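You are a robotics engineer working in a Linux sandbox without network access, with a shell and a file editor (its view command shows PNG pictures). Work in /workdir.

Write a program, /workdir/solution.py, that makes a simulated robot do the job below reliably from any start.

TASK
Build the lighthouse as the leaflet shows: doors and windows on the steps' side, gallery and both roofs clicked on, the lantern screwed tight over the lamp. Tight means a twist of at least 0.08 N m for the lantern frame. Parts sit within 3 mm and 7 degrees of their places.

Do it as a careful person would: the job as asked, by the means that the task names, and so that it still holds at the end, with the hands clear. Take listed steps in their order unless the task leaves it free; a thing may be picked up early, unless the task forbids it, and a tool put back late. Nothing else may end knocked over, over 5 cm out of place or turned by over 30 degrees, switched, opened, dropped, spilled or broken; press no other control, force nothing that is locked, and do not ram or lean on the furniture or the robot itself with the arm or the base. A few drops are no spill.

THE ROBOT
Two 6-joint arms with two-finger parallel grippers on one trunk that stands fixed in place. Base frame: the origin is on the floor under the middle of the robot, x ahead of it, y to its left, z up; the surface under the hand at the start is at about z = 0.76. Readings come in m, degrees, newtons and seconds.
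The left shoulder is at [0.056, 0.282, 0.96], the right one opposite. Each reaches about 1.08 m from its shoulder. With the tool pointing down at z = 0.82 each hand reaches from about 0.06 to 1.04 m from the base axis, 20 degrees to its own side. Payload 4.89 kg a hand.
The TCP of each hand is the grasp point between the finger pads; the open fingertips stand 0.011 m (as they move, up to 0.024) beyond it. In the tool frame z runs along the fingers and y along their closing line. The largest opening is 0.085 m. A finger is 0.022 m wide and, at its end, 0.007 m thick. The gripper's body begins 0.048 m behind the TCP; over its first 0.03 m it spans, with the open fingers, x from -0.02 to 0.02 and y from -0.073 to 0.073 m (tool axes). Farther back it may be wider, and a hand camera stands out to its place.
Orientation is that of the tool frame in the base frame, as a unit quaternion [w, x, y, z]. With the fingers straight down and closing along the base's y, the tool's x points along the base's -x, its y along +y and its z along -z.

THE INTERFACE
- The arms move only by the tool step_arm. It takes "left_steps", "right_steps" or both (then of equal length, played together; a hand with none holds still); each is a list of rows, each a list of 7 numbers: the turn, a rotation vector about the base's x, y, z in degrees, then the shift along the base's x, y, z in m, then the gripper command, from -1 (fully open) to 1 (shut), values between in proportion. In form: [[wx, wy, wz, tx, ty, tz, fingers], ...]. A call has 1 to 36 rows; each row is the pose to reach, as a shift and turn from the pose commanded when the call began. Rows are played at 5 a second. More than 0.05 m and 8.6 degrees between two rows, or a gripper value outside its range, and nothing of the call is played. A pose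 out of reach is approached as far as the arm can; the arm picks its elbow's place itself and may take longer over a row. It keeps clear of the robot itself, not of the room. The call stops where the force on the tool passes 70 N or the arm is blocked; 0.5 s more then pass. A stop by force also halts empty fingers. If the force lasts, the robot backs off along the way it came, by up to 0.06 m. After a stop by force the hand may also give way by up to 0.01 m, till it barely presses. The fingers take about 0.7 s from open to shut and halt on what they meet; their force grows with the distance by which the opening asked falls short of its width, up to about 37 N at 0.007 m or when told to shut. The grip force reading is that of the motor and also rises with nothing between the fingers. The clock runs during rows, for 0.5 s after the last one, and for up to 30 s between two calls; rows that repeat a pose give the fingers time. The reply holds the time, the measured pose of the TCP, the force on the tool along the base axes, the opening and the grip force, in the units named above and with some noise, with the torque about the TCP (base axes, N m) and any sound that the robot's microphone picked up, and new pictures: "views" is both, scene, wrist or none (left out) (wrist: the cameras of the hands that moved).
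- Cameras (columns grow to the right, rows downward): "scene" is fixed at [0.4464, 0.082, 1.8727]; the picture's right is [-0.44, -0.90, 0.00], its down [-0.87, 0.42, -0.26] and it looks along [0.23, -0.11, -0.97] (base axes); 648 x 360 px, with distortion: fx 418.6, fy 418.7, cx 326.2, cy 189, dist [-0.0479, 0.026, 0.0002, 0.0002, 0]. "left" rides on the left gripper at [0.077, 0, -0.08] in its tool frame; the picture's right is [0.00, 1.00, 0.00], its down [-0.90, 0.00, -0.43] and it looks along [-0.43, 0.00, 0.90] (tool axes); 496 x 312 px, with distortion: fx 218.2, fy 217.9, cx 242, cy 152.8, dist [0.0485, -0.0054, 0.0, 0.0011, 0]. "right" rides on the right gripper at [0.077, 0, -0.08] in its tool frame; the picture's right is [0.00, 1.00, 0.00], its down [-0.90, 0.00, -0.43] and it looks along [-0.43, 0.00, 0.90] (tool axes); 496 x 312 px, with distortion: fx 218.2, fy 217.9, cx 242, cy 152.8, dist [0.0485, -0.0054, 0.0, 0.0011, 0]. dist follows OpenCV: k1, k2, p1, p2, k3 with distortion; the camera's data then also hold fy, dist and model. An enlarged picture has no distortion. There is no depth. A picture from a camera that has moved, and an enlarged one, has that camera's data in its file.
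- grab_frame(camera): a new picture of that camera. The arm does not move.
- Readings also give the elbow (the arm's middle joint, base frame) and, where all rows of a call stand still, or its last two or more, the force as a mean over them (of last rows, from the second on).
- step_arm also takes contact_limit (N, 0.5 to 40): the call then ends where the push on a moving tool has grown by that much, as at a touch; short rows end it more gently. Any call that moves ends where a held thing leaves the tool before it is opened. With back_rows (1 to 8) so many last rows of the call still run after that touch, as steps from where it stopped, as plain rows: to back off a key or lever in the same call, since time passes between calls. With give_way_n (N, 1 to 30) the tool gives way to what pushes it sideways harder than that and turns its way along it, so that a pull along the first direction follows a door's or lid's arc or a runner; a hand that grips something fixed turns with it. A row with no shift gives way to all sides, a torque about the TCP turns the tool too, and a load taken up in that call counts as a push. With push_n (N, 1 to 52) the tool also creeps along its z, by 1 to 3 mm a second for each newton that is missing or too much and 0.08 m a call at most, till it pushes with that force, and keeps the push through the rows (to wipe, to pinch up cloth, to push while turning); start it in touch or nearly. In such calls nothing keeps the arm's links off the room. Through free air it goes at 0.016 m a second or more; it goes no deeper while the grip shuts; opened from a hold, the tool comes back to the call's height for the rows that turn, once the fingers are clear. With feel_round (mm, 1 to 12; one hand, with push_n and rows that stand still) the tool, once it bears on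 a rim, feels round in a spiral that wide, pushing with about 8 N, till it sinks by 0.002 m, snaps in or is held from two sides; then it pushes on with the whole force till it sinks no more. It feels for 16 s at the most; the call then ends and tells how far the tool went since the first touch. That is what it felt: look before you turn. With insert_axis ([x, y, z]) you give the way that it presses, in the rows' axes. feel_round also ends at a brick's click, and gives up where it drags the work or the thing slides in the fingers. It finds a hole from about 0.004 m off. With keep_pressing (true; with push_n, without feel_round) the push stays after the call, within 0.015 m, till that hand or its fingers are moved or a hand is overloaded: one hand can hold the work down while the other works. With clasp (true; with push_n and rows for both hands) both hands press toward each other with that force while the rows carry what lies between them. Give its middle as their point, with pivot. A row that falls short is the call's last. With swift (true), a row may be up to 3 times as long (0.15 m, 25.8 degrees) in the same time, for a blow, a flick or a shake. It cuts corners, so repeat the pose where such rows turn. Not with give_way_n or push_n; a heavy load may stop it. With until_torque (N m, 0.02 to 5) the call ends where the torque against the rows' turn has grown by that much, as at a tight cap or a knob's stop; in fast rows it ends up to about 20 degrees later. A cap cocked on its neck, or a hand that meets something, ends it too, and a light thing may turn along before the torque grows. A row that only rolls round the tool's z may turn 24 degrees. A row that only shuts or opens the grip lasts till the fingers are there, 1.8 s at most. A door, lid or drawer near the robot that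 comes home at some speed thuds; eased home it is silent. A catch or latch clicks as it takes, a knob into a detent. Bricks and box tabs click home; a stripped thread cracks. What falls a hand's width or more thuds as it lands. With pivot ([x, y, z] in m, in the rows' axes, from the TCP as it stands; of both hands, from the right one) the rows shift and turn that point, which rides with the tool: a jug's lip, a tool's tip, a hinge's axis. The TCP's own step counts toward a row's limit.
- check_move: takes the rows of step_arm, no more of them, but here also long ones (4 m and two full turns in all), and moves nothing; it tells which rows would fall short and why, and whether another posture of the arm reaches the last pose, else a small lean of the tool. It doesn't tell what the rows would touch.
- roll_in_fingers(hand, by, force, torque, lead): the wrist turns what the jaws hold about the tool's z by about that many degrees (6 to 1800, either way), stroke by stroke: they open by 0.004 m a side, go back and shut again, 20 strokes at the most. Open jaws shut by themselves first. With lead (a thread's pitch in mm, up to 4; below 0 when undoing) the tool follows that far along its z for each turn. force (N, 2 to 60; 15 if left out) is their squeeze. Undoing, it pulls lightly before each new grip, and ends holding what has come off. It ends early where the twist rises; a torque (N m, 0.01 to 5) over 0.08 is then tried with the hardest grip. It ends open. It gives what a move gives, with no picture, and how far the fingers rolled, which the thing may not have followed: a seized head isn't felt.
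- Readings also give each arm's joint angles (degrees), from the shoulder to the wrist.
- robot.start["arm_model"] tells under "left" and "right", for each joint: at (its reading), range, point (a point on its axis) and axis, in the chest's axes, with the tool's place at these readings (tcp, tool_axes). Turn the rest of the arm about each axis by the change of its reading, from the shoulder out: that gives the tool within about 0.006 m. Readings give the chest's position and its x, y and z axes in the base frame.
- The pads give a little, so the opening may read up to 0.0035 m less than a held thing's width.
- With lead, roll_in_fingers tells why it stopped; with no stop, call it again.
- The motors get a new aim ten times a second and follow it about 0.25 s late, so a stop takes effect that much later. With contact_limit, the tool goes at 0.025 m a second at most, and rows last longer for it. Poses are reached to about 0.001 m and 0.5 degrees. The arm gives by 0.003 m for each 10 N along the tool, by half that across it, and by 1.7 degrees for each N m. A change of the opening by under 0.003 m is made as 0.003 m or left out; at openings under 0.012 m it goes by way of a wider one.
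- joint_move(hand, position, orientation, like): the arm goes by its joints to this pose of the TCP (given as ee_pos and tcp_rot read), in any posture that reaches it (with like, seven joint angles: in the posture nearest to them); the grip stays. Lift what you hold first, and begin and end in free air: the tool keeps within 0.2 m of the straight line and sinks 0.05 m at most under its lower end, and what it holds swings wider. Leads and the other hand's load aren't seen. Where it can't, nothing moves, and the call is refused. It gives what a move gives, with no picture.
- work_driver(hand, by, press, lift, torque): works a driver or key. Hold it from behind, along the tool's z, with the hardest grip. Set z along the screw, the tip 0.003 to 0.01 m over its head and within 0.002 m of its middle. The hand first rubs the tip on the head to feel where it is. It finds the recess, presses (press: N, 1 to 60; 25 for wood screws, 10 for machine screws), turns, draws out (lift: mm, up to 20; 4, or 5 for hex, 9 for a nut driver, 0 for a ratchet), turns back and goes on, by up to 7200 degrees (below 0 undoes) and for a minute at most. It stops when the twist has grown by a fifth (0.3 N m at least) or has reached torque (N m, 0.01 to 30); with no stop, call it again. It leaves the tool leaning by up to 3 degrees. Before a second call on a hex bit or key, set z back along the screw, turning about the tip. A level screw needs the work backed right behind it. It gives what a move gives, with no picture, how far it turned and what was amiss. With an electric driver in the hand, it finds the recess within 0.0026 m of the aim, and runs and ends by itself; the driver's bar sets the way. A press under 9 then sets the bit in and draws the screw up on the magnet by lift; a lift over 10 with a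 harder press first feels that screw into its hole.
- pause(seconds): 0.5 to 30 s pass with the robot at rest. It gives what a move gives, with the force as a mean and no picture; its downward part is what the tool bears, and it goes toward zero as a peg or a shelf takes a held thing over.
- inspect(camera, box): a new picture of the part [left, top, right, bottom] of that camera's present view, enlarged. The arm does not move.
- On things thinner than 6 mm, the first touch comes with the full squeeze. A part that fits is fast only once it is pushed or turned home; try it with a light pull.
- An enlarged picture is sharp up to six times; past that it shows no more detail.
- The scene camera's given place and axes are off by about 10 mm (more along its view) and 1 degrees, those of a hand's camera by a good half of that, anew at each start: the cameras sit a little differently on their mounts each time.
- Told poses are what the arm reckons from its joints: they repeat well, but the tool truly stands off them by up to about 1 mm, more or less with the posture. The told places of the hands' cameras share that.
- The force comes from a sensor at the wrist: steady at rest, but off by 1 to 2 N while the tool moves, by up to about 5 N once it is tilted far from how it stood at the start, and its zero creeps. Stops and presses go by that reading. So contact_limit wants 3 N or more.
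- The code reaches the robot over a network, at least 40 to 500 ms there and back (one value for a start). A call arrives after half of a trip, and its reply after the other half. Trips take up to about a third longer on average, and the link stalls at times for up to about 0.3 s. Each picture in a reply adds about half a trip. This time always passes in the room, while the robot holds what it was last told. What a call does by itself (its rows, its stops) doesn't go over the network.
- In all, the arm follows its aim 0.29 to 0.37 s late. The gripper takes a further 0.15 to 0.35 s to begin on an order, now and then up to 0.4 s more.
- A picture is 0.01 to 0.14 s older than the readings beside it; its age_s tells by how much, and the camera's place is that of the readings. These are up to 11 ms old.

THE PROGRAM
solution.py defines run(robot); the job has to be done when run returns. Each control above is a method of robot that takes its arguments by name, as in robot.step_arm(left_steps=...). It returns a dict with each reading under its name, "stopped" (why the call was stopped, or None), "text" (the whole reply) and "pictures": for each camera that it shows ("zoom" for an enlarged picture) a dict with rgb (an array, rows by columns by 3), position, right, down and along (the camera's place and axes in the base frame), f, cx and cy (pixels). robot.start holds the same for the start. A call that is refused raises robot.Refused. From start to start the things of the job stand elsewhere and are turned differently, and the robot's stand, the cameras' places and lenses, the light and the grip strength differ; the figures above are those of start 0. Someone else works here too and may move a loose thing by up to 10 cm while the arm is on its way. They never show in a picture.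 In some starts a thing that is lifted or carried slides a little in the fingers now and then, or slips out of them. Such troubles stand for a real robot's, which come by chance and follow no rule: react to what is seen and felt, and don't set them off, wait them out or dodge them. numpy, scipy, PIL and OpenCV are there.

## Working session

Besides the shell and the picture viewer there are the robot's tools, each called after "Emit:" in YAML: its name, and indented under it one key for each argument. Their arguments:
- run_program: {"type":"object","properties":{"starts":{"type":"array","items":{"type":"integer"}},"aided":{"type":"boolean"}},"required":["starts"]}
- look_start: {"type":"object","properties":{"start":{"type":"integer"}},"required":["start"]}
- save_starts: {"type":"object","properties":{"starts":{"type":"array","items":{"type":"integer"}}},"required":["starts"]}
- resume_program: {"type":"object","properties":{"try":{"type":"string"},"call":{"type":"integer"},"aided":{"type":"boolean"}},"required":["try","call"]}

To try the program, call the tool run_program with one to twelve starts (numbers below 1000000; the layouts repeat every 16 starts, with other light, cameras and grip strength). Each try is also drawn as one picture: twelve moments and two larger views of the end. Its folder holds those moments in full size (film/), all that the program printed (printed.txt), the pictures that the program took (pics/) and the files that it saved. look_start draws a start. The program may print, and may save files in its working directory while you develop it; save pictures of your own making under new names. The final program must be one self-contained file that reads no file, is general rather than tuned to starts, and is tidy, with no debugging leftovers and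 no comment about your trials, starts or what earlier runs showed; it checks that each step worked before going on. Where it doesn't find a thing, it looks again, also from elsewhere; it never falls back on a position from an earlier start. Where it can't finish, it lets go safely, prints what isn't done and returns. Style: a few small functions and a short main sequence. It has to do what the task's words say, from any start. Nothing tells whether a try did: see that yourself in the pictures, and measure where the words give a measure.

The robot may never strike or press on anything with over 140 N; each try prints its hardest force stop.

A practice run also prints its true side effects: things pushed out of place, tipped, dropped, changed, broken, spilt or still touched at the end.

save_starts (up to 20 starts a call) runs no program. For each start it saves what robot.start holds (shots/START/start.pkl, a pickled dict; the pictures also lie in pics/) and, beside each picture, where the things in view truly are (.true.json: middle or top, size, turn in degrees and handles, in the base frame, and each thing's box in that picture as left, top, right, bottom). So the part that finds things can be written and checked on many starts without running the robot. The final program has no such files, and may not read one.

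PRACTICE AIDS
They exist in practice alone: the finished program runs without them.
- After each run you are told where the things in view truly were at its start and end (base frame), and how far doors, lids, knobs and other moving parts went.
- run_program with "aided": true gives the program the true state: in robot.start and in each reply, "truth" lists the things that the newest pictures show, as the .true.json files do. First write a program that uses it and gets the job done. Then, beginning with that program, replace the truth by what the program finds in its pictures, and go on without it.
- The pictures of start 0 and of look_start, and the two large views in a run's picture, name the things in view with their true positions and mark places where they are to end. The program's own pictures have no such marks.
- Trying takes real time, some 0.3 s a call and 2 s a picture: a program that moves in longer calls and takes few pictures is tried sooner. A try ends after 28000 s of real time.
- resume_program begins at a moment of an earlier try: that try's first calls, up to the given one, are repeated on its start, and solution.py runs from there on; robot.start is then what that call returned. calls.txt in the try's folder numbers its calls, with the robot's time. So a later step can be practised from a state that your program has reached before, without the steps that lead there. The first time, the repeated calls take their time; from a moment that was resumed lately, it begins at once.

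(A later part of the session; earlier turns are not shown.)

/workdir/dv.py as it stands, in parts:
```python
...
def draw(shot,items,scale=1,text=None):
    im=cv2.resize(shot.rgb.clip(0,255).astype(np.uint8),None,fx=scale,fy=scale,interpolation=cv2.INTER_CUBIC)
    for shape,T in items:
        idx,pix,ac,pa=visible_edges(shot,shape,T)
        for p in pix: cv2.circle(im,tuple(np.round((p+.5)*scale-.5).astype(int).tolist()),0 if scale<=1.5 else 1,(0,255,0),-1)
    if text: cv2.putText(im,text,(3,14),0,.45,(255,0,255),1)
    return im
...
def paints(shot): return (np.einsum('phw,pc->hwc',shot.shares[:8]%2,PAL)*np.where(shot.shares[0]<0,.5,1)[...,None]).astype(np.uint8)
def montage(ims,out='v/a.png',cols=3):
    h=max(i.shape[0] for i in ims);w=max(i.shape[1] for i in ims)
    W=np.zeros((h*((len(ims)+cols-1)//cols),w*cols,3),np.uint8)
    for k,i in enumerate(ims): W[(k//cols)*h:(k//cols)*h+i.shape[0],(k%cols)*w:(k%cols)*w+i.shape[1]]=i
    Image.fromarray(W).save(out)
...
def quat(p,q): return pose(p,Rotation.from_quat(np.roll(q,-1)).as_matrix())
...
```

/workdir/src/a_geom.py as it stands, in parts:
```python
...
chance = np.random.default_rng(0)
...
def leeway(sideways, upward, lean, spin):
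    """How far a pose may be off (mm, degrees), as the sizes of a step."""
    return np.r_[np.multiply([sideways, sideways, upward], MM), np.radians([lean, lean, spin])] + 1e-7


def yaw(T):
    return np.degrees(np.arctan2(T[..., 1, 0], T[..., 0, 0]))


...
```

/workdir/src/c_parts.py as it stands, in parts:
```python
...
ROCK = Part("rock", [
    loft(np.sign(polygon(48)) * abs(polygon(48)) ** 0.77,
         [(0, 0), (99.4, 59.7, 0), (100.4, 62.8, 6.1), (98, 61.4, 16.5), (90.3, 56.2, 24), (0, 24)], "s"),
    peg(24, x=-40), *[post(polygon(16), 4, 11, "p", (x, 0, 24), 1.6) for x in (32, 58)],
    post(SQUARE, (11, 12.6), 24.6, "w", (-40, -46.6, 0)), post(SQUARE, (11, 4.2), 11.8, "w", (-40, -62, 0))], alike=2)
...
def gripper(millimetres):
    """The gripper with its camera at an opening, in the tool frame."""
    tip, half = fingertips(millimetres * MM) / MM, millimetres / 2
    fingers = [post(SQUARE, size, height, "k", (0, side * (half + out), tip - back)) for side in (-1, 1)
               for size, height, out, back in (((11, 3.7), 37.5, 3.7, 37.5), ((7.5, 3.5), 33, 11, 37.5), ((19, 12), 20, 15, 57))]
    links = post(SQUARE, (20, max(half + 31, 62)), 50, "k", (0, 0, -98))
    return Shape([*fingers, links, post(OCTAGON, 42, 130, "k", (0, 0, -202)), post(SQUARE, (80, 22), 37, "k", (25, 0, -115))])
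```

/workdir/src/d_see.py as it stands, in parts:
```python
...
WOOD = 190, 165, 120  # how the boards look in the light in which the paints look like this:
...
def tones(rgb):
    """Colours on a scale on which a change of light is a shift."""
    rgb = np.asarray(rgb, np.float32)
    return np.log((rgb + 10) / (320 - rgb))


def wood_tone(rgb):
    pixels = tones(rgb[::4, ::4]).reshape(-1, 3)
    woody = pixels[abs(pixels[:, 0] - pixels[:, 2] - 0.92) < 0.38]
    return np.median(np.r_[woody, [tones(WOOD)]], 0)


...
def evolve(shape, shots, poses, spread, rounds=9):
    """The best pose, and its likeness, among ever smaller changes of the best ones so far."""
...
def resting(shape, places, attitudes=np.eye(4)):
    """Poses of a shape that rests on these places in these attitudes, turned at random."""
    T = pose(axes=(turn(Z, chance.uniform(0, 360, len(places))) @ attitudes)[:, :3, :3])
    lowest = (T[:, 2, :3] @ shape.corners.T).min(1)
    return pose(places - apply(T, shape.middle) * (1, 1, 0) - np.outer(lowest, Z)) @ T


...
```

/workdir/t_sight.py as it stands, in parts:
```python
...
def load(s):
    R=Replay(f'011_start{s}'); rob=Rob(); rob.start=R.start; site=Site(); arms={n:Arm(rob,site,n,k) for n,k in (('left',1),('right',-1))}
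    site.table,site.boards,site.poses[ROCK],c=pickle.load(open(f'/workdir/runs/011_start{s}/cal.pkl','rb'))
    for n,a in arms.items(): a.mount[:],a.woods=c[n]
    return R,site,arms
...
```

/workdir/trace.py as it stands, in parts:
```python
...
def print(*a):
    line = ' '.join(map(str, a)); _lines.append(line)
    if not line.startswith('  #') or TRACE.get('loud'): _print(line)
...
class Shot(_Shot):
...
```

Emit:
run_program:
  starts: [51,55,59,60,49,54,61,62,63,56,57,52]
  aided: true

```text
start 51: the program crashed; ended at 989 s after 362 calls; force stops 0; side effects: none; picture: runs/017_start51/film.png
truly, at the start (base frame, m): lighthouse rock middle [0.772, -0.071, 0.778], turned -95.0 degrees; brick plinth middle [0.726, 0.297, 0.79], turned -16.0 degrees; wide tower drum middle [0.714, 0.09, 0.798], turned -123.0 degrees; middle tower drum middle [0.762, 0.191, 0.801], turned 109.0 degrees; narrow tower drum middle [0.739, 0.465, 0.778], turned -2.0 degrees; little lamp middle [0.6, -0.483, 0.787], turned -89.0 degrees; cottage middle [0.801, -0.446, 0.788], turned 168.0 degrees; gallery middle [0.593, -0.283, 0.782], turned -74.0 degrees; lantern frame middle [0.695, -0.245, 0.787], turned -103.0 degrees; pointed lantern roof middle [0.805, -0.329, 0.787], turned -34.0 degrees; cottage roof middle [0.582, -0.403, 0.78], turned 1.0 degrees; lighthouse parts board middle [0.737, 0.259, 0.764], turned -89.0 degrees; lighthouse parts board middle [0.71, -0.361, 0.764], turned -90.0 degrees; striped menu card middle [0.944, 0.306, 0.802], turned -55.0 degrees; wrapped whale biscuit middle [0.969, 0.401, 0.831], turned -53.0 degrees; leaflet middle [0.98, -0.07, 0.893], turned -90.0 degrees
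truly, at the end (base frame, m): lighthouse rock middle [0.772, -0.071, 0.778], turned -95.0 degrees; brick plinth middle [0.777, -0.031, 0.805], turned -98.0 degrees; wide tower drum middle [0.777, -0.031, 0.846], turned -94.0 degrees; middle tower drum middle [0.777, -0.031, 0.898], turned -94.0 degrees; narrow tower drum middle [0.777, -0.031, 0.949], turned -97.0 degrees; little lamp middle [0.777, -0.031, 1.002], turned 179.0 degrees; cottage middle [0.77, -0.116, 0.803], turned -96.0 degrees; gallery middle [0.777, -0.031, 0.983], turned -28.0 degrees; lantern frame middle [0.777, -0.031, 1.008], turned 20.0 degrees; pointed lantern roof middle [0.777, -0.031, 1.038], turned -25.0 degrees; cottage roof middle [0.77, -0.116, 0.827], turned -95.0 degrees; leaflet middle [0.98, -0.07, 0.893], turned -90.0 degrees; side plate middle [0.68, 0.69, 0.77], turned -90.0 degrees; marshmallow pop middle [1.173, -0.035, 0.868], turned -91.0 degrees
Traceback (most recent call last):
  File "solution.py", line 1413, in run
    try: _run(Logged())
         ~~~~^^^^^^^^^^
  File "solution.py", line 1332, in run
    step(*arguments)
    ~~~~^^^^^^^^^^^^
  File "solution.py", line 1322, in build
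    add(site, arms, part)
    ~~~^^^^^^^^^^^^^^^^^^
  File "solution.py", line 1296, in add
    finish(arm)
    ~~~~~~^^^^^
  File "solution.py", line 1275, in finish
    click(arm)
    ~~~~~^^^^^
  File "solution.py", line 1144, in click
    press_on_top(arm, part)
    ~~~~~~~~~~~~^^^^^^^^^^^
  File "solution.py", line 1132, in press_on_top
    arm.press(35)
    ~~~~~~~~~^^^^
  File "solution.py", line 1400, in _traced_press
    _press(arm, n); print(f"  #{len(TRACE['log'])} press {n} {(arm.held-arm.site.seat(arm.part))[:3,3]/MM} F {arm.readings[arm.name+'_force']} {arm.sounds}")
                                                                        ~~~~~~~~~~~~~^^^^^^^^^^
  File "solution.py", line 579, in seat
    T = self.poses[ROCK] @ part.seat
                           ^^^^^^^^^
AttributeError: 'NoneType' object has no attribute 'seat'

start 55: the program ran to its end; ended at 1341 s after 525 calls; force stops 0; side effects: none; picture: runs/017_start55/film.png
truly, at the start (base frame, m): lighthouse rock middle [0.817, -0.048, 0.778], turned -93.0 degrees; brick plinth middle [0.788, 0.364, 0.79], turned 101.0 degrees; wide tower drum middle [0.783, 0.158, 0.801], turned -81.0 degrees; middle tower drum middle [0.686, 0.178, 0.801], turned -140.0 degrees; narrow tower drum middle [0.764, 0.273, 0.8], turned 61.0 degrees; little lamp middle [0.778, -0.309, 0.787], turned -155.0 degrees; cottage middle [0.632, -0.445, 0.787], turned -171.0 degrees; gallery middle [0.802, -0.222, 0.782], turned -139.0 degrees; lantern frame middle [0.837, -0.549, 0.776], turned -7.0 degrees; pointed lantern roof middle [0.643, -0.271, 0.787], turned 96.0 degrees; cottage roof middle [0.732, -0.406, 0.781], turned 166.0 degrees; lighthouse parts board middle [0.738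, 0.285, 0.764], turned -90.0 degrees; lighthouse parts board middle [0.757, -0.36, 0.764], turned -88.0 degrees
truly, at the end (base frame, m): lighthouse rock middle [0.817, -0.048, 0.778], turned -93.0 degrees; brick plinth middle [0.821, -0.008, 0.805], turned -95.0 degrees; wide tower drum middle [0.821, -0.008, 0.846], turned -93.0 degrees; middle tower drum middle [0.821, -0.009, 0.898], turned -92.0 degrees; narrow tower drum middle [0.821, -0.009, 0.949], turned -95.0 degrees; little lamp middle [0.821, -0.009, 1.002], turned 171.0 degrees; cottage middle [0.817, -0.093, 0.803], turned -93.0 degrees; gallery middle [0.821, -0.009, 0.983], turned 170.0 degrees; lantern frame middle [0.821, -0.009, 1.008], turned -4.0 degrees; pointed lantern roof middle [0.821, -0.009, 1.038], turned 105.0 degrees; cottage roof middle [0.817, -0.093, 0.827], turned 88.0 degrees
The lantern frame: it slipped out of the fingers.
The lantern frame: it is not where it was seen.
The lantern frame: it slipped out of the fingers.
The lighthouse is built.

start 59: the program ran to its end; ended at 115 s after 43 calls; force stops 0; side effects: none; picture: runs/017_start59/film.png
truly, at the start (base frame, m): lighthouse rock middle [0.72, 0.091, 0.778], turned -13.0 degrees; brick plinth middle [0.638, 0.479, 0.79], turned 162.0 degrees; wide tower drum middle [0.769, 0.301, 0.801], turned -113.0 degrees; middle tower drum middle [0.627, 0.374, 0.801], turned 101.0 degrees; narrow tower drum middle [0.653, 0.265, 0.8], turned 143.0 degrees; little lamp middle [0.617, -0.254, 0.787], turned -4.0 degrees; cottage middle [0.723, -0.368, 0.788], turned 110.0 degrees; gallery middle [0.723, -0.092, 0.782], turned 47.0 degrees; lantern frame middle [0.803, -0.104, 0.787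], turned -176.0 degrees; pointed lantern roof middle [0.704, -0.21, 0.787], turned 132.0 degrees; cottage roof middle [0.622, -0.312, 0.781], turned -2.0 degrees; lighthouse parts board middle [0.7, -0.23, 0.764], turned -88.0 degrees; lighthouse parts board middle [0.72, 0.388, 0.764], turned -88.0 degrees; striped menu card middle [0.927, -0.354, 0.799], turned -121.0 degrees
truly, at the end (base frame, m): lighthouse rock middle [0.72, 0.091, 0.778], turned -13.0 degrees; brick plinth middle [0.638, 0.479, 0.79], turned 162.0 degrees; wide tower drum middle [0.769, 0.301, 0.801], turned -113.0 degrees; middle tower drum middle [0.627, 0.374, 0.801], turned 101.0 degrees; narrow tower drum middle [0.653, 0.265, 0.8], turned 143.0 degrees; little lamp middle [0.617, -0.254, 0.787], turned -4.0 degrees; cottage middle [0.723, -0.368, 0.788], turned 110.0 degrees; gallery middle [0.723, -0.092, 0.782], turned 47.0 degrees; lantern frame middle [0.803, -0.104, 0.787], turned -176.0 degrees; pointed lantern roof middle [0.704, -0.21, 0.787], turned 132.0 degrees; cottage roof middle [0.622, -0.312, 0.781], turned -2.0 degrees; side plate middle [0.68, -0.64, 0.77], turned -90.0 degrees; lighthouse parts board middle [0.72, 0.388, 0.764], turned -88.0 degrees
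Trying again: the views of the rock do not agree.
Trying again: the views of the rock do not agree.
Gave up: the views of the rock do not agree.
Not done: cottage, cottage roof, plinth, wide drum, middle drum, narrow drum, gallery, lamp, lantern frame, pointed roof.

start 60: the program ran to its end; ended at 903 s after 358 calls; force stops 0; side effects: none; picture: runs/017_start60/film.png
truly, at the start (base frame, m): lighthouse rock middle [0.77, 0.033, 0.778], turned -89.0 degrees; brick plinth middle [0.761, 0.406, 0.79], turned 121.0 degrees; wide tower drum middle [0.752, 0.281, 0.801], turned -4.0 degrees; middle tower drum middle [0.641, 0.182, 0.801], turned 169.0 degrees; narrow tower drum middle [0.596, 0.329, 0.8], turned -3.0 degrees; little lamp middle [0.829, -0.171, 0.787], turned 127.0 degrees; cottage middle [0.668, -0.316, 0.788], turned -83.0 degrees; gallery middle [0.758, -0.143, 0.78], turned 167.0 degrees; lantern frame middle [0.644, -0.205, 0.787], turned 39.0 degrees; pointed lantern roof middle [0.735, -0.305, 0.787], turned -63.0 degrees; cottage roof middle [0.597, -0.297, 0.781], turned -76.0 degrees; lighthouse parts board middle [0.715, -0.305, 0.764], turned -90.0 degrees; lighthouse parts board middle [0.715, 0.305, 0.764], turned -90.0 degrees
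truly, at the end (base frame, m): lighthouse rock middle [0.77, 0.033, 0.778], turned -89.0 degrees; brick plinth middle [0.771, 0.073, 0.805], turned -90.0 degrees; wide tower drum middle [0.771, 0.074, 0.846], turned -89.0 degrees; middle tower drum middle [0.771, 0.073, 0.898], turned -89.0 degrees; narrow tower drum middle [0.771, 0.074, 0.949], turned -92.0 degrees; little lamp middle [0.771, 0.074, 1.002], turned 123.0 degrees; cottage middle [0.772, -0.012, 0.803], turned -89.0 degrees; gallery middle [0.771, 0.074, 0.983], turned 90.0 degrees; lantern frame middle [0.771, 0.074, 1.008], turned 34.0 degrees; pointed lantern roof middle [0.771, 0.074, 1.038], turned -47.0 degrees; cottage roof middle [0.772, -0.012, 0.827], turned -89.0 degrees; lighthouse parts board middle [0.715, 0.305, 0.764], turned -90.0 degrees; lighthouse parts board middle [0.715, -0.305, 0.764], turned -90.0 degrees
The lighthouse is built.

start 49: the program ran to its end; ended at 1167 s after 466 calls; force stops 0; side effects: none; picture: runs/017_start49/film.png
truly, at the start (base frame, m): lighthouse rock middle [0.637, -0.027, 0.778], turned 178.0 degrees; brick plinth middle [0.672, 0.366, 0.79], turned 129.0 degrees; wide tower drum middle [0.628, 0.141, 0.801], turned 105.0 degrees; middle tower drum middle [0.565, 0.226, 0.801], turned 53.0 degrees; narrow tower drum middle [0.457, 0.317, 0.778], turned -76.0 degrees; little lamp middle [0.678, -0.196, 0.787], turned -52.0 degrees; cottage middle [0.63, -0.209, 0.788], turned -80.0 degrees; gallery middle [0.535, -0.139, 0.778], turned 92.0 degrees; lantern frame middle [0.595, -0.35, 0.787], turned 61.0 degrees; pointed lantern roof middle [0.643, -0.455, 0.787], turned 95.0 degrees; cottage roof middle [0.507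, -0.408, 0.781], turned 115.0 degrees; lighthouse parts board middle [0.626, 0.27, 0.764], turned -95.0 degrees; lighthouse parts board middle [0.615, -0.305, 0.764], turned -90.0 degrees; leaflet middle [0.88, -0.02, 0.893], turned -90.0 degrees; striped menu card middle [0.844, 0.356, 0.802], turned -55.0 degrees; striped menu card middle [0.827, -0.454, 0.799], turned -121.0 degrees
truly, at the end (base frame, m): lighthouse rock middle [0.637, -0.027, 0.778], turned 178.0 degrees; brick plinth middle [0.677, -0.03, 0.805], turned 177.0 degrees; wide tower drum middle [0.677, -0.03, 0.846], turned 180.0 degrees; middle tower drum middle [0.677, -0.03, 0.898], turned -180.0 degrees; narrow tower drum middle [0.677, -0.03, 0.949], turned 177.0 degrees; little lamp middle [0.676, -0.03, 1.002], turned 14.0 degrees; cottage middle [0.592, -0.027, 0.803], turned 178.0 degrees; gallery middle [0.677, -0.03, 0.983], turned 68.0 degrees; lantern frame middle [0.677, -0.03, 1.008], turned 67.0 degrees; pointed lantern roof middle [0.677, -0.03, 1.038], turned -170.0 degrees; cottage roof middle [0.592, -0.027, 0.827], turned 178.0 degrees; lighthouse parts board middle [0.615, -0.305, 0.764], turned -90.0 degrees; lighthouse parts board middle [0.626, 0.27, 0.764], turned -95.0 degrees; side plate middle [0.58, -0.74, 0.77], turned -90.0 degrees; wrapped whale biscuit middle [0.797, 0.547, 0.813], turned -54.0 degrees
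The cottage: the cottage is not where it should be.
The lighthouse is built.

start 54: the program ran to its end; ended at 1107 s after 395 calls; force stops 0; side effects: none; picture: runs/017_start54/film.png
truly, at the start (base frame, m): lighthouse rock middle [0.705, 0.14, 0.778], turned -157.0 degrees; brick plinth middle [0.749, 0.485, 0.79], turned -36.0 degrees; wide tower drum middle [0.675, 0.391, 0.801], turned -178.0 degrees; middle tower drum middle [0.751, 0.587, 0.801], turned -23.0 degrees; narrow tower drum middle [0.619, 0.248, 0.778], turned -8.0 degrees; little lamp middle [0.706, -0.3, 0.787], turned -63.0 degrees; cottage middle [0.586, -0.112, 0.786], turned 70.0 degrees; gallery middle [0.72, -0.032, 0.782], turned -167.0 degrees; lantern frame middle [0.802, -0.037, 0.787], turned -93.0 degrees; pointed lantern roof middle [0.802, -0.106, 0.787], turned -161.0 degrees; cottage roof middle [0.632, -0.252, 0.781], turned 173.0 degrees; lighthouse parts board middle [0.728, 0.447, 0.764], turned -94.0 degrees; lighthouse parts board middle [0.715, -0.155, 0.764], turned -90.0 degrees
truly, at the end (base frame, m): lighthouse rock middle [0.705, 0.14, 0.778], turned -158.0 degrees; brick plinth middle [0.743, 0.154, 0.805], turned -158.0 degrees; wide tower drum middle [0.743, 0.155, 0.846], turned -156.0 degrees; middle tower drum middle [0.743, 0.154, 0.898], turned -156.0 degrees; narrow tower drum middle [0.743, 0.154, 0.949], turned -159.0 degrees; cottage middle [0.664, 0.121, 0.803], turned -157.0 degrees; gallery middle [0.743, 0.154, 0.983], turned 109.0 degrees; lantern frame middle [0.743, 0.154, 1.008], turned -85.0 degrees; pointed lantern roof middle [0.743, 0.154, 1.038], turned -143.0 degrees; cottage roof middle [0.664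, 0.121, 0.827], turned -157.0 degrees; side plate middle [0.68, -0.59, 0.77], turned -90.0 degrees; lighthouse parts board middle [0.728, 0.447, 0.764], turned -94.0 degrees
The middle drum: it is not where it was seen.
The lighthouse is built.

start 61: the program ran to its end; ended at 1038 s after 387 calls; force stops 0; side effects: none; picture: runs/017_start61/film.png
truly, at the start (base frame, m): lighthouse rock middle [0.646, 0.005, 0.778], turned -62.0 degrees; brick plinth middle [0.574, 0.44, 0.79], turned -1.0 degrees; wide tower drum middle [0.651, 0.171, 0.801], turned -91.0 degrees; middle tower drum middle [0.562, 0.367, 0.801], turned 3.0 degrees; narrow tower drum middle [0.673, 0.313, 0.8], turned 146.0 degrees; little lamp middle [0.812, -0.279, 0.768], turned -90.0 degrees; cottage middle [0.704, -0.441, 0.788], turned 31.0 degrees; gallery middle [0.679, -0.183, 0.782], turned -173.0 degrees; lantern frame middle [0.724, -0.248, 0.787], turned -153.0 degrees; pointed lantern roof middle [0.757, -0.178, 0.787], turned 41.0 degrees; cottage roof middle [0.549, -0.368, 0.781], turned -99.0 degrees; lighthouse parts board middle [0.665, -0.305, 0.764], turned -90.0 degrees; lighthouse parts board middle [0.652, 0.309, 0.764], turned -88.0 degrees; striped menu card middle [0.877, -0.454, 0.799], turned -121.0 degrees
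truly, at the end (base frame, m): lighthouse rock middle [0.646, 0.005, 0.778], turned -62.0 degrees; brick plinth middle [0.629, 0.042, 0.805], turned -63.0 degrees; wide tower drum middle [0.628, 0.042, 0.846], turned -62.0 degrees; middle tower drum middle [0.629, 0.042, 0.898], turned -62.0 degrees; narrow tower drum middle [0.629, 0.042, 0.949], turned -64.0 degrees; little lamp middle [0.629, 0.043, 1.002], turned -68.0 degrees; cottage middle [0.669, -0.033, 0.803], turned -62.0 degrees; gallery middle [0.629, 0.042, 0.983], turned -154.0 degrees; lantern frame middle [0.629, 0.042, 1.008], turned 172.0 degrees; pointed lantern roof middle [0.629, 0.042, 1.038], turned 56.0 degrees; cottage roof middle [0.669, -0.033, 0.827], turned -62.0 degrees; lighthouse parts board middle [0.652, 0.309, 0.764], turned -88.0 degrees; lighthouse parts board middle [0.665, -0.305, 0.764], turned -90.0 degrees; side plate middle [0.63, 0.74, 0.77], turned -90.0 degrees; side plate middle [0.63, -0.74, 0.77], turned -90.0 degrees
The lighthouse is built.

start 62: the program ran to its end; ended at 1063 s after 378 calls; force stops 0; side effects: none; picture: runs/017_start62/film.png
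truly, at the start (base frame, m): lighthouse rock middle [0.728, -0.049, 0.778], turned 46.0 degrees; brick plinth middle [0.754, 0.407, 0.79], turned -98.0 degrees; wide tower drum middle [0.607, 0.291, 0.801], turned -68.0 degrees; middle tower drum middle [0.619, 0.374, 0.801], turned 30.0 degrees; narrow tower drum middle [0.599, 0.208, 0.8], turned -178.0 degrees; little lamp middle [0.567, -0.479, 0.768], turned 90.0 degrees; cottage middle [0.729, -0.376, 0.788], turned 6.0 degrees; gallery middle [0.749, -0.292, 0.782], turned -23.0 degrees; lantern frame middle [0.624, -0.231, 0.787], turned 140.0 degrees; pointed lantern roof middle [0.641, -0.386, 0.787], turned 41.0 degrees; cottage roof middle [0.69, -0.492, 0.781], turned 124.0 degrees; lighthouse parts board middle [0.714, -0.351, 0.764], turned -90.0 degrees; lighthouse parts board middle [0.715, 0.255, 0.764], turned -90.0 degrees
truly, at the end (base frame, m): lighthouse rock middle [0.728, -0.049, 0.778], turned 46.0 degrees; brick plinth middle [0.699, -0.076, 0.805], turned 46.0 degrees; wide tower drum middle [0.699, -0.075, 0.846], turned 46.0 degrees; middle tower drum middle [0.698, -0.075, 0.898], turned 46.0 degrees; narrow tower drum middle [0.698, -0.075, 0.949], turned 45.0 degrees; cottage middle [0.758, -0.015, 0.803], turned 46.0 degrees; gallery middle [0.698, -0.075, 0.983], turned 77.0 degrees; lantern frame middle [0.698, -0.075, 1.008], turned 85.0 degrees; pointed lantern roof middle [0.698, -0.075, 1.038], turned 149.0 degrees; cottage roof middle [0.758, -0.015, 0.827], turned -133.0 degrees; lighthouse parts board middle [0.714, -0.351, 0.764], turned -90.0 degrees; side plate middle [0.68, 0.69, 0.77], turned -90.0 degrees
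The lighthouse is built.

start 63: the program ran to its end; ended at 896 s after 361 calls; force stops 0; side effects: none; picture: runs/017_start63/film.png
truly, at the start (base frame, m): lighthouse rock middle [0.722, 0.009, 0.778], turned -97.0 degrees; brick plinth middle [0.712, 0.457, 0.79], turned -15.0 degrees; wide tower drum middle [0.648, 0.24, 0.801], turned -113.0 degrees; middle tower drum middle [0.68, 0.16, 0.801], turned -179.0 degrees; narrow tower drum middle [0.556, 0.432, 0.8], turned -73.0 degrees; little lamp middle [0.673, -0.32, 0.787], turned -149.0 degrees; cottage middle [0.745, -0.274, 0.788], turned 131.0 degrees; gallery middle [0.68, -0.142, 0.779], turned 80.0 degrees; lantern frame middle [0.506, -0.303, 0.776], turned -103.0 degrees; pointed lantern roof middle [0.567, -0.472, 0.784], turned -83.0 degrees; cottage roof middle [0.573, -0.389, 0.781], turned -161.0 degrees; lighthouse parts board middle [0.665, 0.305, 0.764], turned -90.0 degrees; lighthouse parts board middle [0.665, -0.305, 0.764], turned -90.0 degrees; striped menu card middle [0.894, 0.356, 0.802], turned -55.0 degrees; wrapped whale biscuit middle [0.919, 0.451, 0.831], turned -53.0 degrees; wrapped lifebuoy biscuit middle [0.916, 0.45, 0.813], turned -55.0 degrees
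truly, at the end (base frame, m): lighthouse rock middle [0.722, 0.009, 0.778], turned -97.0 degrees; brick plinth middle [0.728, 0.048, 0.805], turned -99.0 degrees; wide tower drum middle [0.728, 0.049, 0.846], turned -96.0 degrees; middle tower drum middle [0.728, 0.048, 0.898], turned -97.0 degrees; narrow tower drum middle [0.729, 0.049, 0.949], turned -97.0 degrees; cottage middle [0.718, -0.035, 0.803], turned -97.0 degrees; gallery middle [0.729, 0.049, 0.983], turned 151.0 degrees; lantern frame middle [0.729, 0.049, 1.008], turned -28.0 degrees; pointed lantern roof middle [0.729, 0.049, 1.038], turned -61.0 degrees; cottage roof middle [0.718, -0.035, 0.827], turned -97.0 degrees; lighthouse parts board middle [0.665, 0.305, 0.764], turned -90.0 degrees; lighthouse parts board middle [0.665, -0.305, 0.764], turned -90.0 degrees; side plate middle [0.63, 0.74, 0.77], turned -90.0 degrees; side plate middle [0.63, -0.74, 0.77], turned -90.0 degrees
The lighthouse is built.

start 56: the program ran to its end; ended at 948 s after 353 calls; force stops 0; side effects: none; picture: runs/017_start56/film.png
truly, at the start (base frame, m): lighthouse rock middle [0.666, 0.152, 0.778], turned -92.0 degrees; brick plinth middle [0.637, 0.455, 0.79], turned 115.0 degrees; wide tower drum middle [0.539, 0.402, 0.801], turned -133.0 degrees; middle tower drum middle [0.617, 0.551, 0.801], turned -53.0 degrees; narrow tower drum middle [0.523, 0.324, 0.8], turned -70.0 degrees; little lamp middle [0.559, -0.126, 0.787], turned 168.0 degrees; cottage middle [0.571, -0.306, 0.788], turned 156.0 degrees; gallery middle [0.66, -0.289, 0.782], turned 18.0 degrees; lantern frame middle [0.581, -0.044, 0.787], turned -30.0 degrees; pointed lantern roof middle [0.643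, 0.01, 0.785], turned 93.0 degrees; cottage roof middle [0.526, -0.201, 0.781], turned 23.0 degrees; lighthouse parts board middle [0.6, 0.436, 0.764], turned -86.0 degrees; lighthouse parts board middle [0.59, -0.154, 0.764], turned -90.0 degrees; striped menu card middle [0.844, 0.506, 0.802], turned -55.0 degrees; leaflet middle [0.88, 0.13, 0.893], turned -90.0 degrees
truly, at the end (base frame, m): lighthouse rock middle [0.666, 0.152, 0.778], turned -92.0 degrees; brick plinth middle [0.669, 0.192, 0.805], turned -95.0 degrees; wide tower drum middle [0.669, 0.192, 0.846], turned -91.0 degrees; middle tower drum middle [0.669, 0.192, 0.898], turned -90.0 degrees; narrow tower drum middle [0.669, 0.192, 0.949], turned -94.0 degrees; cottage middle [0.666, 0.107, 0.803], turned -92.0 degrees; gallery middle [0.669, 0.192, 0.983], turned 23.0 degrees; lantern frame middle [0.669, 0.192, 1.008], turned -73.0 degrees; pointed lantern roof middle [0.669, 0.192, 1.038], turned -3.0 degrees; cottage roof middle [0.666, 0.107, 0.827], turned 88.0 degrees; lighthouse parts board middle [0.6, 0.436, 0.764], turned -86.0 degrees; side plate middle [0.58, -0.59, 0.77], turned -90.0 degrees
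The lighthouse is built.

start 57: the program ran to its end; ended at 878 s after 349 calls; force stops 0; side effects: none; picture: runs/017_start57/film.png
truly, at the start (base frame, m): lighthouse rock middle [0.624, 0.084, 0.778], turned 77.0 degrees; brick plinth middle [0.537, 0.252, 0.79], turned 135.0 degrees; wide tower drum middle [0.578, 0.373, 0.801], turned 52.0 degrees; middle tower drum middle [0.628, 0.539, 0.801], turned -172.0 degrees; narrow tower drum middle [0.526, 0.534, 0.8], turned 158.0 degrees; little lamp middle [0.518, -0.221, 0.787], turned -43.0 degrees; cottage middle [0.679, -0.31, 0.788], turned 63.0 degrees; gallery middle [0.521, -0.135, 0.782], turned -145.0 degrees; lantern frame middle [0.599, -0.115, 0.787], turned -83.0 degrees; pointed lantern roof middle [0.598, -0.375, 0.783], turned -166.0 degrees; cottage roof middle [0.662, -0.091, 0.781], turned -82.0 degrees; lighthouse parts board middle [0.615, 0.405, 0.764], turned -90.0 degrees; striped menu card middle [0.844, 0.456, 0.802], turned -55.0 degrees; wrapped whale biscuit middle [0.869, 0.551, 0.831], turned -53.0 degrees; wrapped lifebuoy biscuit middle [0.866, 0.55, 0.813], turned -55.0 degrees; lighthouse parts board middle [0.615, -0.205, 0.764], turned -90.0 degrees
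truly, at the end (base frame, m): lighthouse rock middle [0.624, 0.084, 0.778], turned 77.0 degrees; brick plinth middle [0.613, 0.046, 0.805], turned 75.0 degrees; wide tower drum middle [0.613, 0.046, 0.846], turned 78.0 degrees; middle tower drum middle [0.613, 0.046, 0.898], turned 79.0 degrees; narrow tower drum middle [0.613, 0.046, 0.949], turned 76.0 degrees; cottage middle [0.632, 0.129, 0.803], turned 77.0 degrees; gallery middle [0.613, 0.046, 0.983], turned -145.0 degrees; lantern frame middle [0.613, 0.046, 1.008], turned 170.0 degrees; pointed lantern roof middle [0.613, 0.046, 1.038], turned 16.0 degrees; cottage roof middle [0.632, 0.129, 0.827], turned -103.0 degrees; lighthouse parts board middle [0.615, 0.405, 0.764], turned -90.0 degrees; side plate middle [0.58, -0.64, 0.77], turned -90.0 degrees
The lighthouse is built.

start 52: the program ran to its end; ended at 1372 s after 425 calls; force stops 0; side effects: none; picture: runs/017_start52/film.png
truly, at the start (base frame, m): lighthouse rock middle [0.67, -0.017, 0.778], turned 23.0 degrees; brick plinth middle [0.641, 0.155, 0.79], turned 102.0 degrees; wide tower drum middle [0.619, 0.294, 0.801], turned -141.0 degrees; middle tower drum middle [0.661, 0.4, 0.801], turned -55.0 degrees; narrow tower drum middle [0.74, 0.431, 0.8], turned -154.0 degrees; little lamp middle [0.611, -0.375, 0.787], turned -66.0 degrees; cottage middle [0.754, -0.43, 0.788], turned 88.0 degrees; gallery middle [0.746, -0.247, 0.782], turned 140.0 degrees; lantern frame middle [0.651, -0.168, 0.787], turned -76.0 degrees; pointed lantern roof middle [0.556, -0.192, 0.787], turned 1.0 degrees; cottage roof middle [0.556, -0.458, 0.779], turned 4.0 degrees; lighthouse parts board middle [0.655, -0.299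, 0.764], turned -94.0 degrees; lighthouse parts board middle [0.682, 0.305, 0.764], turned -90.0 degrees; striped menu card middle [0.894, 0.356, 0.802], turned -55.0 degrees
truly, at the end (base frame, m): lighthouse rock middle [0.67, -0.017, 0.778], turned 23.0 degrees; brick plinth middle [0.633, -0.032, 0.805], turned 23.0 degrees; wide tower drum middle [0.633, -0.032, 0.846], turned 23.0 degrees; middle tower drum middle [0.633, -0.033, 0.898], turned 23.0 degrees; narrow tower drum middle [0.633, -0.033, 0.949], turned 23.0 degrees; little lamp middle [0.611, -0.375, 0.787], turned -66.0 degrees; cottage middle [0.71, 0.003, 0.803], turned 23.0 degrees; gallery middle [0.689, -0.105, 0.774], turned 67.0 degrees; lantern frame middle [0.651, -0.168, 0.787], turned -76.0 degrees; pointed lantern roof middle [0.556, -0.192, 0.787], turned 1.0 degrees; cottage roof middle [0.71, 0.003, 0.827], turned 24.0 degrees; lighthouse parts board middle [0.682, 0.305, 0.764], turned -90.0 degrees; wrapped whale biscuit middle [0.847, 0.547, 0.813], turned -54.0 degrees; striped menu card middle [0.894, 0.356, 0.802], turned -55.0 degrees; lighthouse parts board middle [0.655, -0.299, 0.764], turned -94.0 degrees; wrapped whale biscuit middle [0.849, 0.548, 0.795], turned -56.0 degrees
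The wide drum: it slipped out of the fingers.
The middle drum: it slipped out of the fingers.
The gallery: it is not where it was seen.
The gallery: it is not where it was seen.
The gallery: it slipped out of the fingers.
The gallery: it slipped out of the fingers.
The gallery: it is not where it was seen.
The gallery: it is not where it was seen.
The gallery: it is not where it was seen.
The gallery: it is not where it was seen.
DEV ABORT
```

```bash
cd /workdir; cat runs/017_start59/trace.txt; echo; tail -22 runs/017_start51/trace.txt; cat dv.py; cat t_v.py; cat t_log.py
```

```text
  #14 calibrate FAILED the views of the rock do not agree [0.08 0.08]
Trying again: the views of the rock do not agree.
  #27 calibrate FAILED the views of the rock do not agree [0.05 0.05]
Trying again: the views of the rock do not agree.
  #41 calibrate FAILED the views of the rock do not agree [0.1 0.1]
Gave up: the views of the rock do not agree.
Not done: cottage, cottage roof, plinth, wide drum, middle drum, narrow drum, gallery, lamp, lantern frame, pointed roof.

  #315 measure galler d [-0.96  0.67  0.1 ] [-0. -0. -0.] 0.64
  #316 measure wide d d [ 1.15 -0.01  0.  ] [-0.    0.   -6.95] 0.61
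  #317 measure middle d [0.82 0.42 0.  ] [-0.    0.   -3.97] 0.50
  #318 measure narrow d [ 0.47  0.25 -0.  ] [-0.   -0.   -3.78] 0.58
  #318 twists [ -6.91 -10.88 -14.66]
  #321 measure galler d [-1.25 -0.8  -0.  ] [-0.   -0.   -0.12] 0.65
  #323 grasp w 54.7 [  0.16   0.03 -66.9 ] off [-0.14  0.22  0.39]
  #324 swing 24 z 970.6 M [0.0, -0.12, 0.03] F [-0.7, 0.2, -0.2] 
  #325 swing -11 z 970.6 M [-0.06, -0.09, 0.05] F [-0.5, 0.1, 0.0] 
  #329 measure galler d [-0.66  0.93  0.01] [-0. -0. -0.] 0.63
  #330 measure wide d d [-0.62 -0.2   0.  ] [-0.   -0.    1.85] 0.58
  #331 measure middle d [-0.83 -0.5  -0.  ] [-0.   -0.    0.98] 0.55
  #332 measure narrow d [-0.44 -0.38 -0.  ] [-0.   -0.   -4.13] 0.55
  #332 twists [ 1.89  2.87 -1.26]
  #338 examine pointed roof [ 804.8 -329.3  769.6] yaw 2.2 tilt 0.1 lead/ev [0.75 0.63 0.6  0.61]
  #341 measure pointe d [-0.02 -0.12  0.02] [0.   0.   0.01] 0.78
  #343 grasp w 40.3 [  0.09  -0.07 -72.75] off [-0.36  0.45  0.33]
  #345 measure pointe d [-0.24  0.15  0.3 ] [-0.01 -0.01 -0.02] 0.72
  #347 measure pointe d [ 0.07 -0.08  4.22] [-0.05 -0.06 -0.12] 0.63
  #348 measure lanter d [ 0.04 -0.55  0.  ] [-0.  0.  0.] 0.69
  #352 line_up [ 0.15 -0.95  0.24] [-0.15 -0.11  0.05]
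  #353 touch_down [ 0.25 -0.45 -4.76] F [-0.9, -0.3, 0.4]
# dev helpers on top of src/
import glob,pickle,json,sys,time,os
for f in sorted(glob.glob('/workdir/src/*.py')): exec(compile(open(f).read(),f,'exec'))
from PIL import Image
np.set_printoptions(precision=2,suppress=True,linewidth=200)
NAMES={'lighthouse rock':ROCK,'brick plinth':PLINTH,'wide tower drum':WIDE,'middle tower drum':MIDDLE,'narrow tower drum':NARROW,'little lamp':LAMP,'cottage':COTTAGE,'gallery':GALLERY,'lantern frame':FRAME,'pointed lantern roof':CAP,'cottage roof':ROOF}
def draw(shot,items,scale=1,text=None):
    im=cv2.resize(shot.rgb.clip(0,255).astype(np.uint8),None,fx=scale,fy=scale,interpolation=cv2.INTER_CUBIC)
    for shape,T in items:
        idx,pix,ac,pa=visible_edges(shot,shape,T)
        for p in pix: cv2.circle(im,tuple(np.round((p+.5)*scale-.5).astype(int).tolist()),0 if scale<=1.5 else 1,(0,255,0),-1)
    if text: cv2.putText(im,text,(3,14),0,.45,(255,0,255),1)
    return im
PAL=np.array([(255,255,255),(60,0,160),(255,0,0),(0,0,0),(255,255,0),(130,130,130),(200,150,90),(0,130,255)],float)
def paints(shot): return (np.einsum('phw,pc->hwc',shot.shares[:8]%2,PAL)*np.where(shot.shares[0]<0,.5,1)[...,None]).astype(np.uint8)
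def montage(ims,out='v/a.png',cols=3):
    h=max(i.shape[0] for i in ims);w=max(i.shape[1] for i in ims)
    W=np.zeros((h*((len(ims)+cols-1)//cols),w*cols,3),np.uint8)
    for k,i in enumerate(ims): W[(k//cols)*h:(k//cols)*h+i.shape[0],(k%cols)*w:(k%cols)*w+i.shape[1]]=i
    Image.fromarray(W).save(out)
def truth(s):
    T={}
    for f in glob.glob(f'/workdir/shots/{s%16}/pics/*.true.json')+glob.glob(f'/workdir/shots/{s%16+16}/pics/*.true.json'):
        for t in json.load(open(f))['things']:
            if t['name'] in NAMES: T[NAMES[t['name']]]=t
    return T
def wrap(a,p=360): return (a+p/2)%p-p/2
def quat(p,q): return pose(p,Rotation.from_quat(np.roll(q,-1)).as_matrix())
class Replay:
    """Sections of a survey log: (mark, [(tool pose, width, picture)])."""
    def __init__(s,folder):
        s.start,log=pickle.load(open(f'/workdir/runs/{folder}/log.pkl','rb')); s.sections=[]; last=s.start; s.truth={}
        for n,k,r in [(0,0,s.start)]+log:
            for t in (r or {}).get('truth') or []:
                if t['name'] in NAMES: s.truth[NAMES[t['name']]]=t
            if n=='mark': s.sections.append((k,[]))
            elif n=='inspect': h=k['camera']; s.sections[-1][1].append((quat(last[h+'_ee_pos'],last[h+'_tcp_rot']),last[h+'_gripper_width'],r['pictures']['zoom']))
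            elif n: last=r
    def shots(s,views,mount,wood,depth=1): return [Shot(p,mount,wood,[(gripper(round(w/MM)),T)],depth) for T,w,p in views]
BYNAME={p.name:p for p in (*LEAFLET_ORDER,ROCK,BOARD)}
class Run:
    """Recorded cases (measure, examine, ...) of a traced try."""
    def __init__(s,folder):
        s.name=folder; s.start,s.log=pickle.load(open(f'/workdir/runs/{folder}/log.pkl','rb')); s.cases=pickle.load(open(f'/workdir/runs/{folder}/cases.pkl','rb'))
        for c in s.cases: c['n']=c['shots'][-1][0]+1; c['part']=BYNAME.get(c['args'][0]) if c['args'] and isinstance(c['args'][0],str) else None
    def shots(s,c): return [Shot(s.log[i][2]['pictures']['zoom'],m,w,[(BYNAME.get(k) or gripper(k),T) for k,T in sc],d) for i,m,w,sc,d in c['shots']]
    def case(s,n): return [c for c in s.cases if c['n']==n][0]
    def truth(s,c,part):
        for i in range(c['n']-1,max(c['n']-2,0),-1):
            for t in s.log[i][2].get('truth') or []:
                if NAMES.get(t['name']) is part: return t
exec(open('dv.py').read())
ims=[]
for a in sys.argv[1:]:
    f,ns=a.split(':'); R=Run(f)
    for n in ns.split(','):
        c=R.case(int(n)); p=c['part']; t=p and R.truth(c,p)
        for sh in R.shots(c):
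            T=c['args'][1] if c['kind']=='measure' else c['after'].get(p.name) if p else None
            ims+=[draw(sh,[(p,T)] if T is not None else [],1,f'{f} {n}')[:,60:-60]]+[paints(sh)[:,60:-60]]*('PAINT' in os.environ)
        print(a,n,t and T is not None and ((np.array(t['centre'])-apply(T,p.middle))/MM).round(),t and (t['tilt'],t['yaw']),T is not None and (round(tilt(T)),round(yaw(T))))
montage(ims,cols=int(os.environ.get('COLS',3)))
exec(open('dv.py').read())
R=Run(sys.argv[1])
for i in range(int(sys.argv[2])-1,int(sys.argv[3])):
    n,k,r=R.log[i]
    if n=='inspect': print(i+1,'look'); continue
    h=[x for x in k if x.endswith('_steps')][0][:-6]
    print(i+1,h[0],len(k[h+'_steps']),'t',r['t'],(np.array(r[h+'_ee_pos'])*1000).round(),'w',r[h+'_gripper_width'],'g',r[h+'_grip_force'],'F',r[h+'_force'],(r['stopped'] or '')[:70],r['text'].partition('heard:')[2][:30])
```

View /workdir/runs/017_start59/film.png

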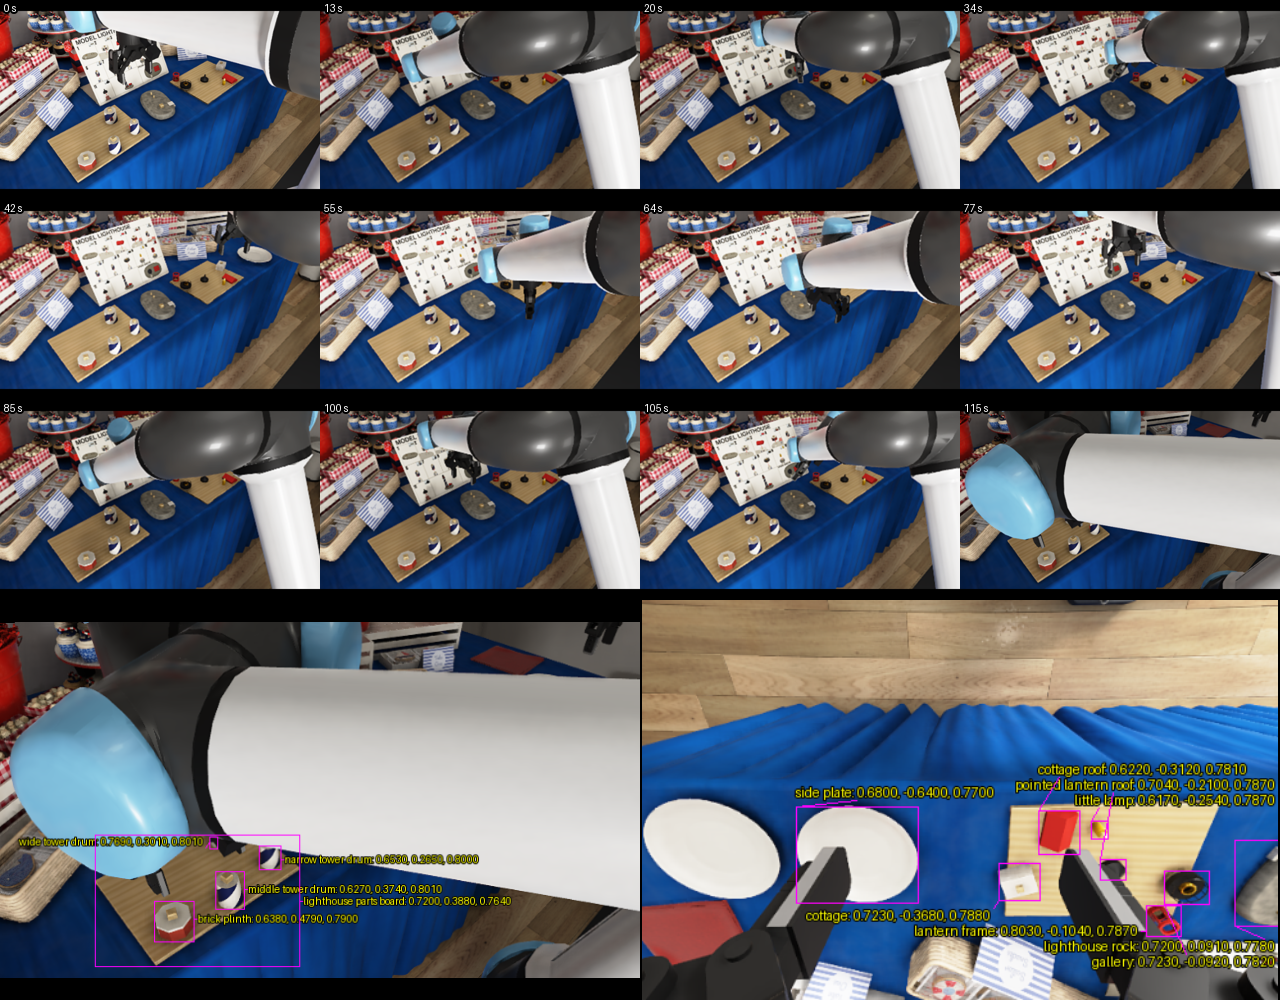

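```bash
cd /workdir && export OMP_NUM_THREADS=1 && cat > t_59.py <<'E'
exec(open('dv.py').read())
start,log=pickle.load(open('runs/017_start59/log.pkl','rb'))
ims=[]
for i,(n,k,r) in enumerate(log):
    if n=='inspect':
        im=r['pictures']['zoom']['rgb']; ims.append(cv2.resize(im,None,fx=.5,fy=.5,interpolation=cv2.INTER_AREA)); print(i,k,wood_tone(im))
montage(ims,cols=6)
E
python t_59.py
```

```text
2 {'camera': 'left', 'box': [0, 0, 496, 312]} [ 0.28  0.   -0.44]
5 {'camera': 'left', 'box': [96, 90, 387, 272]} [ 0.41  0.08 -0.51]
7 {'camera': 'left', 'box': [94, 87, 389, 273]} [ 0.51  0.32 -0.27]
9 {'camera': 'left', 'box': [93, 88, 389, 274]} [ 0.57  0.28 -0.34]
11 {'camera': 'left', 'box': [94, 88, 390, 274]} [ 0.82  0.57 -0.08]
13 {'camera': 'left', 'box': [93, 87, 389, 273]} [ 0.82  0.6  -0.07]
15 {'camera': 'left', 'box': [0, 0, 496, 312]} [ 0.73  0.37 -0.17]
18 {'camera': 'left', 'box': [105, 96, 362, 258]} [0.92 0.67 0.18]
20 {'camera': 'left', 'box': [103, 95, 364, 259]} [0.91 0.73 0.27]
22 {'camera': 'left', 'box': [103, 95, 364, 260]} [ 0.24 -0.1  -0.49]
24 {'camera': 'left', 'box': [103, 95, 365, 259]} [ 0.41  0.08 -0.37]
26 {'camera': 'left', 'box': [103, 95, 364, 260]} [0.82 0.61 0.16]
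29 {'camera': 'left', 'box': [0, 0, 496, 312]} [ 0.57  0.29 -0.27]
32 {'camera': 'left', 'box': [87, 87, 403, 286]} [ 0.47  0.12 -0.43]
34 {'camera': 'left', 'box': [86, 85, 408, 288]} [1.04 0.75 0.04]
36 {'camera': 'left', 'box': [86, 86, 407, 288]} [ 0.61  0.27 -0.36]
38 {'camera': 'left', 'box': [86, 85, 408, 288]} [ 0.67  0.36 -0.25]
40 {'camera': 'left', 'box': [86, 86, 408, 288]} [ 0.82  0.6  -0.06]
```

View /workdir/v/a.png

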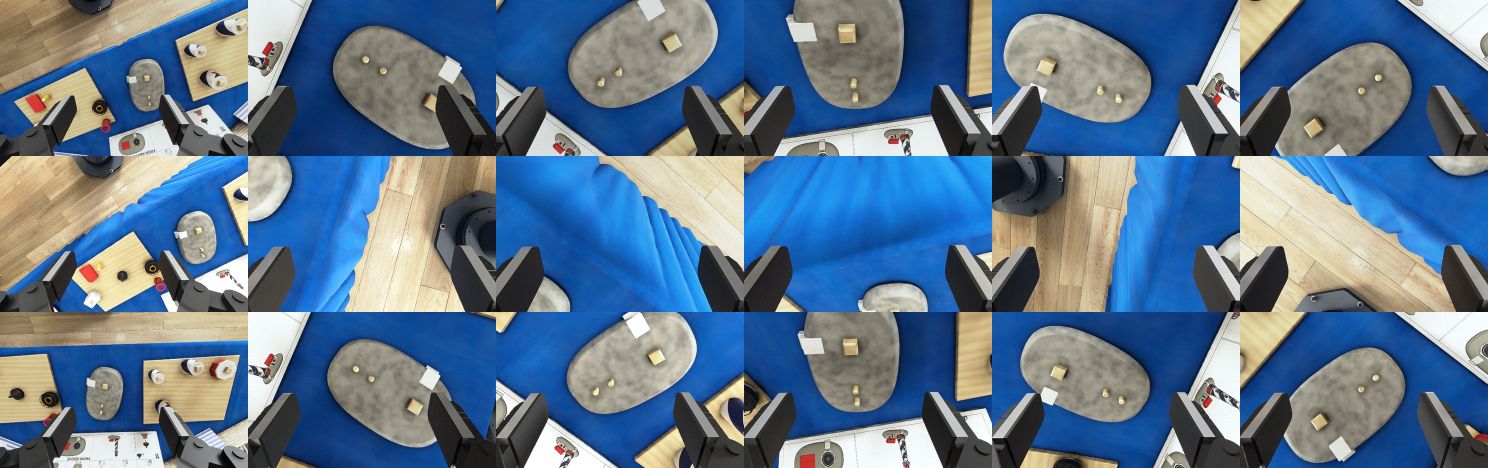

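```bash
cd /workdir && export OMP_NUM_THREADS=1 && cat > t_59.py <<'E'
exec(open('dv.py').read())
start,log=pickle.load(open('runs/017_start59/log.pkl','rb'))
ims=[]; last=start; views={}
for i,(n,k,r) in enumerate(log):
    if n=='inspect': views[i]=(quat(last['left_ee_pos'],last['left_tcp_rot']),r['pictures']['zoom'])
    else: last=r
print(tones(WOOD))
woods=[]
for wide,rest,xy in ((2,(5,9,13),(0.7,0)),(15,(18,20,22),(.6,-.15)),(29,(32,36,40),(.75,.15))):
    woods.append(wood_tone(views[wide][1]['rgb'])); w=np.mean(woods,0)
    sh=[Shot(views[i][1],np.eye(4),w,[(gripper(85),views[i][0])],1) for i in (wide,*rest)]
    x,y=xy
    places = chance.uniform((x - 0.25, y - 0.35, .76), (x + 0.25, y + 0.35, .76), (5000, 3))
    score,T=evolve(ROCK, sh[:1], resting(ROCK, places), leeway(15, 15, 0, 20)); print(score,T[:3,3],yaw(T))
    ims+=[draw(sh[0],[(ROCK,T)]),paints(sh[0]),paints(sh[1]),paints(sh[2])]
montage([cv2.resize(im,None,fx=.7,fy=.7,interpolation=cv2.INTER_AREA) for im in ims],cols=4)
E
python t_59.py
```

```text
[ 0.43  0.12 -0.43]
0.3528706707178213 [0.71 0.09 0.77] -12.632566280581795
0.2575905567113015 [0.7  0.08 0.78] -10.869244973777755
0.5019355831776728 [0.71 0.09 0.77] -12.416424400671218
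```

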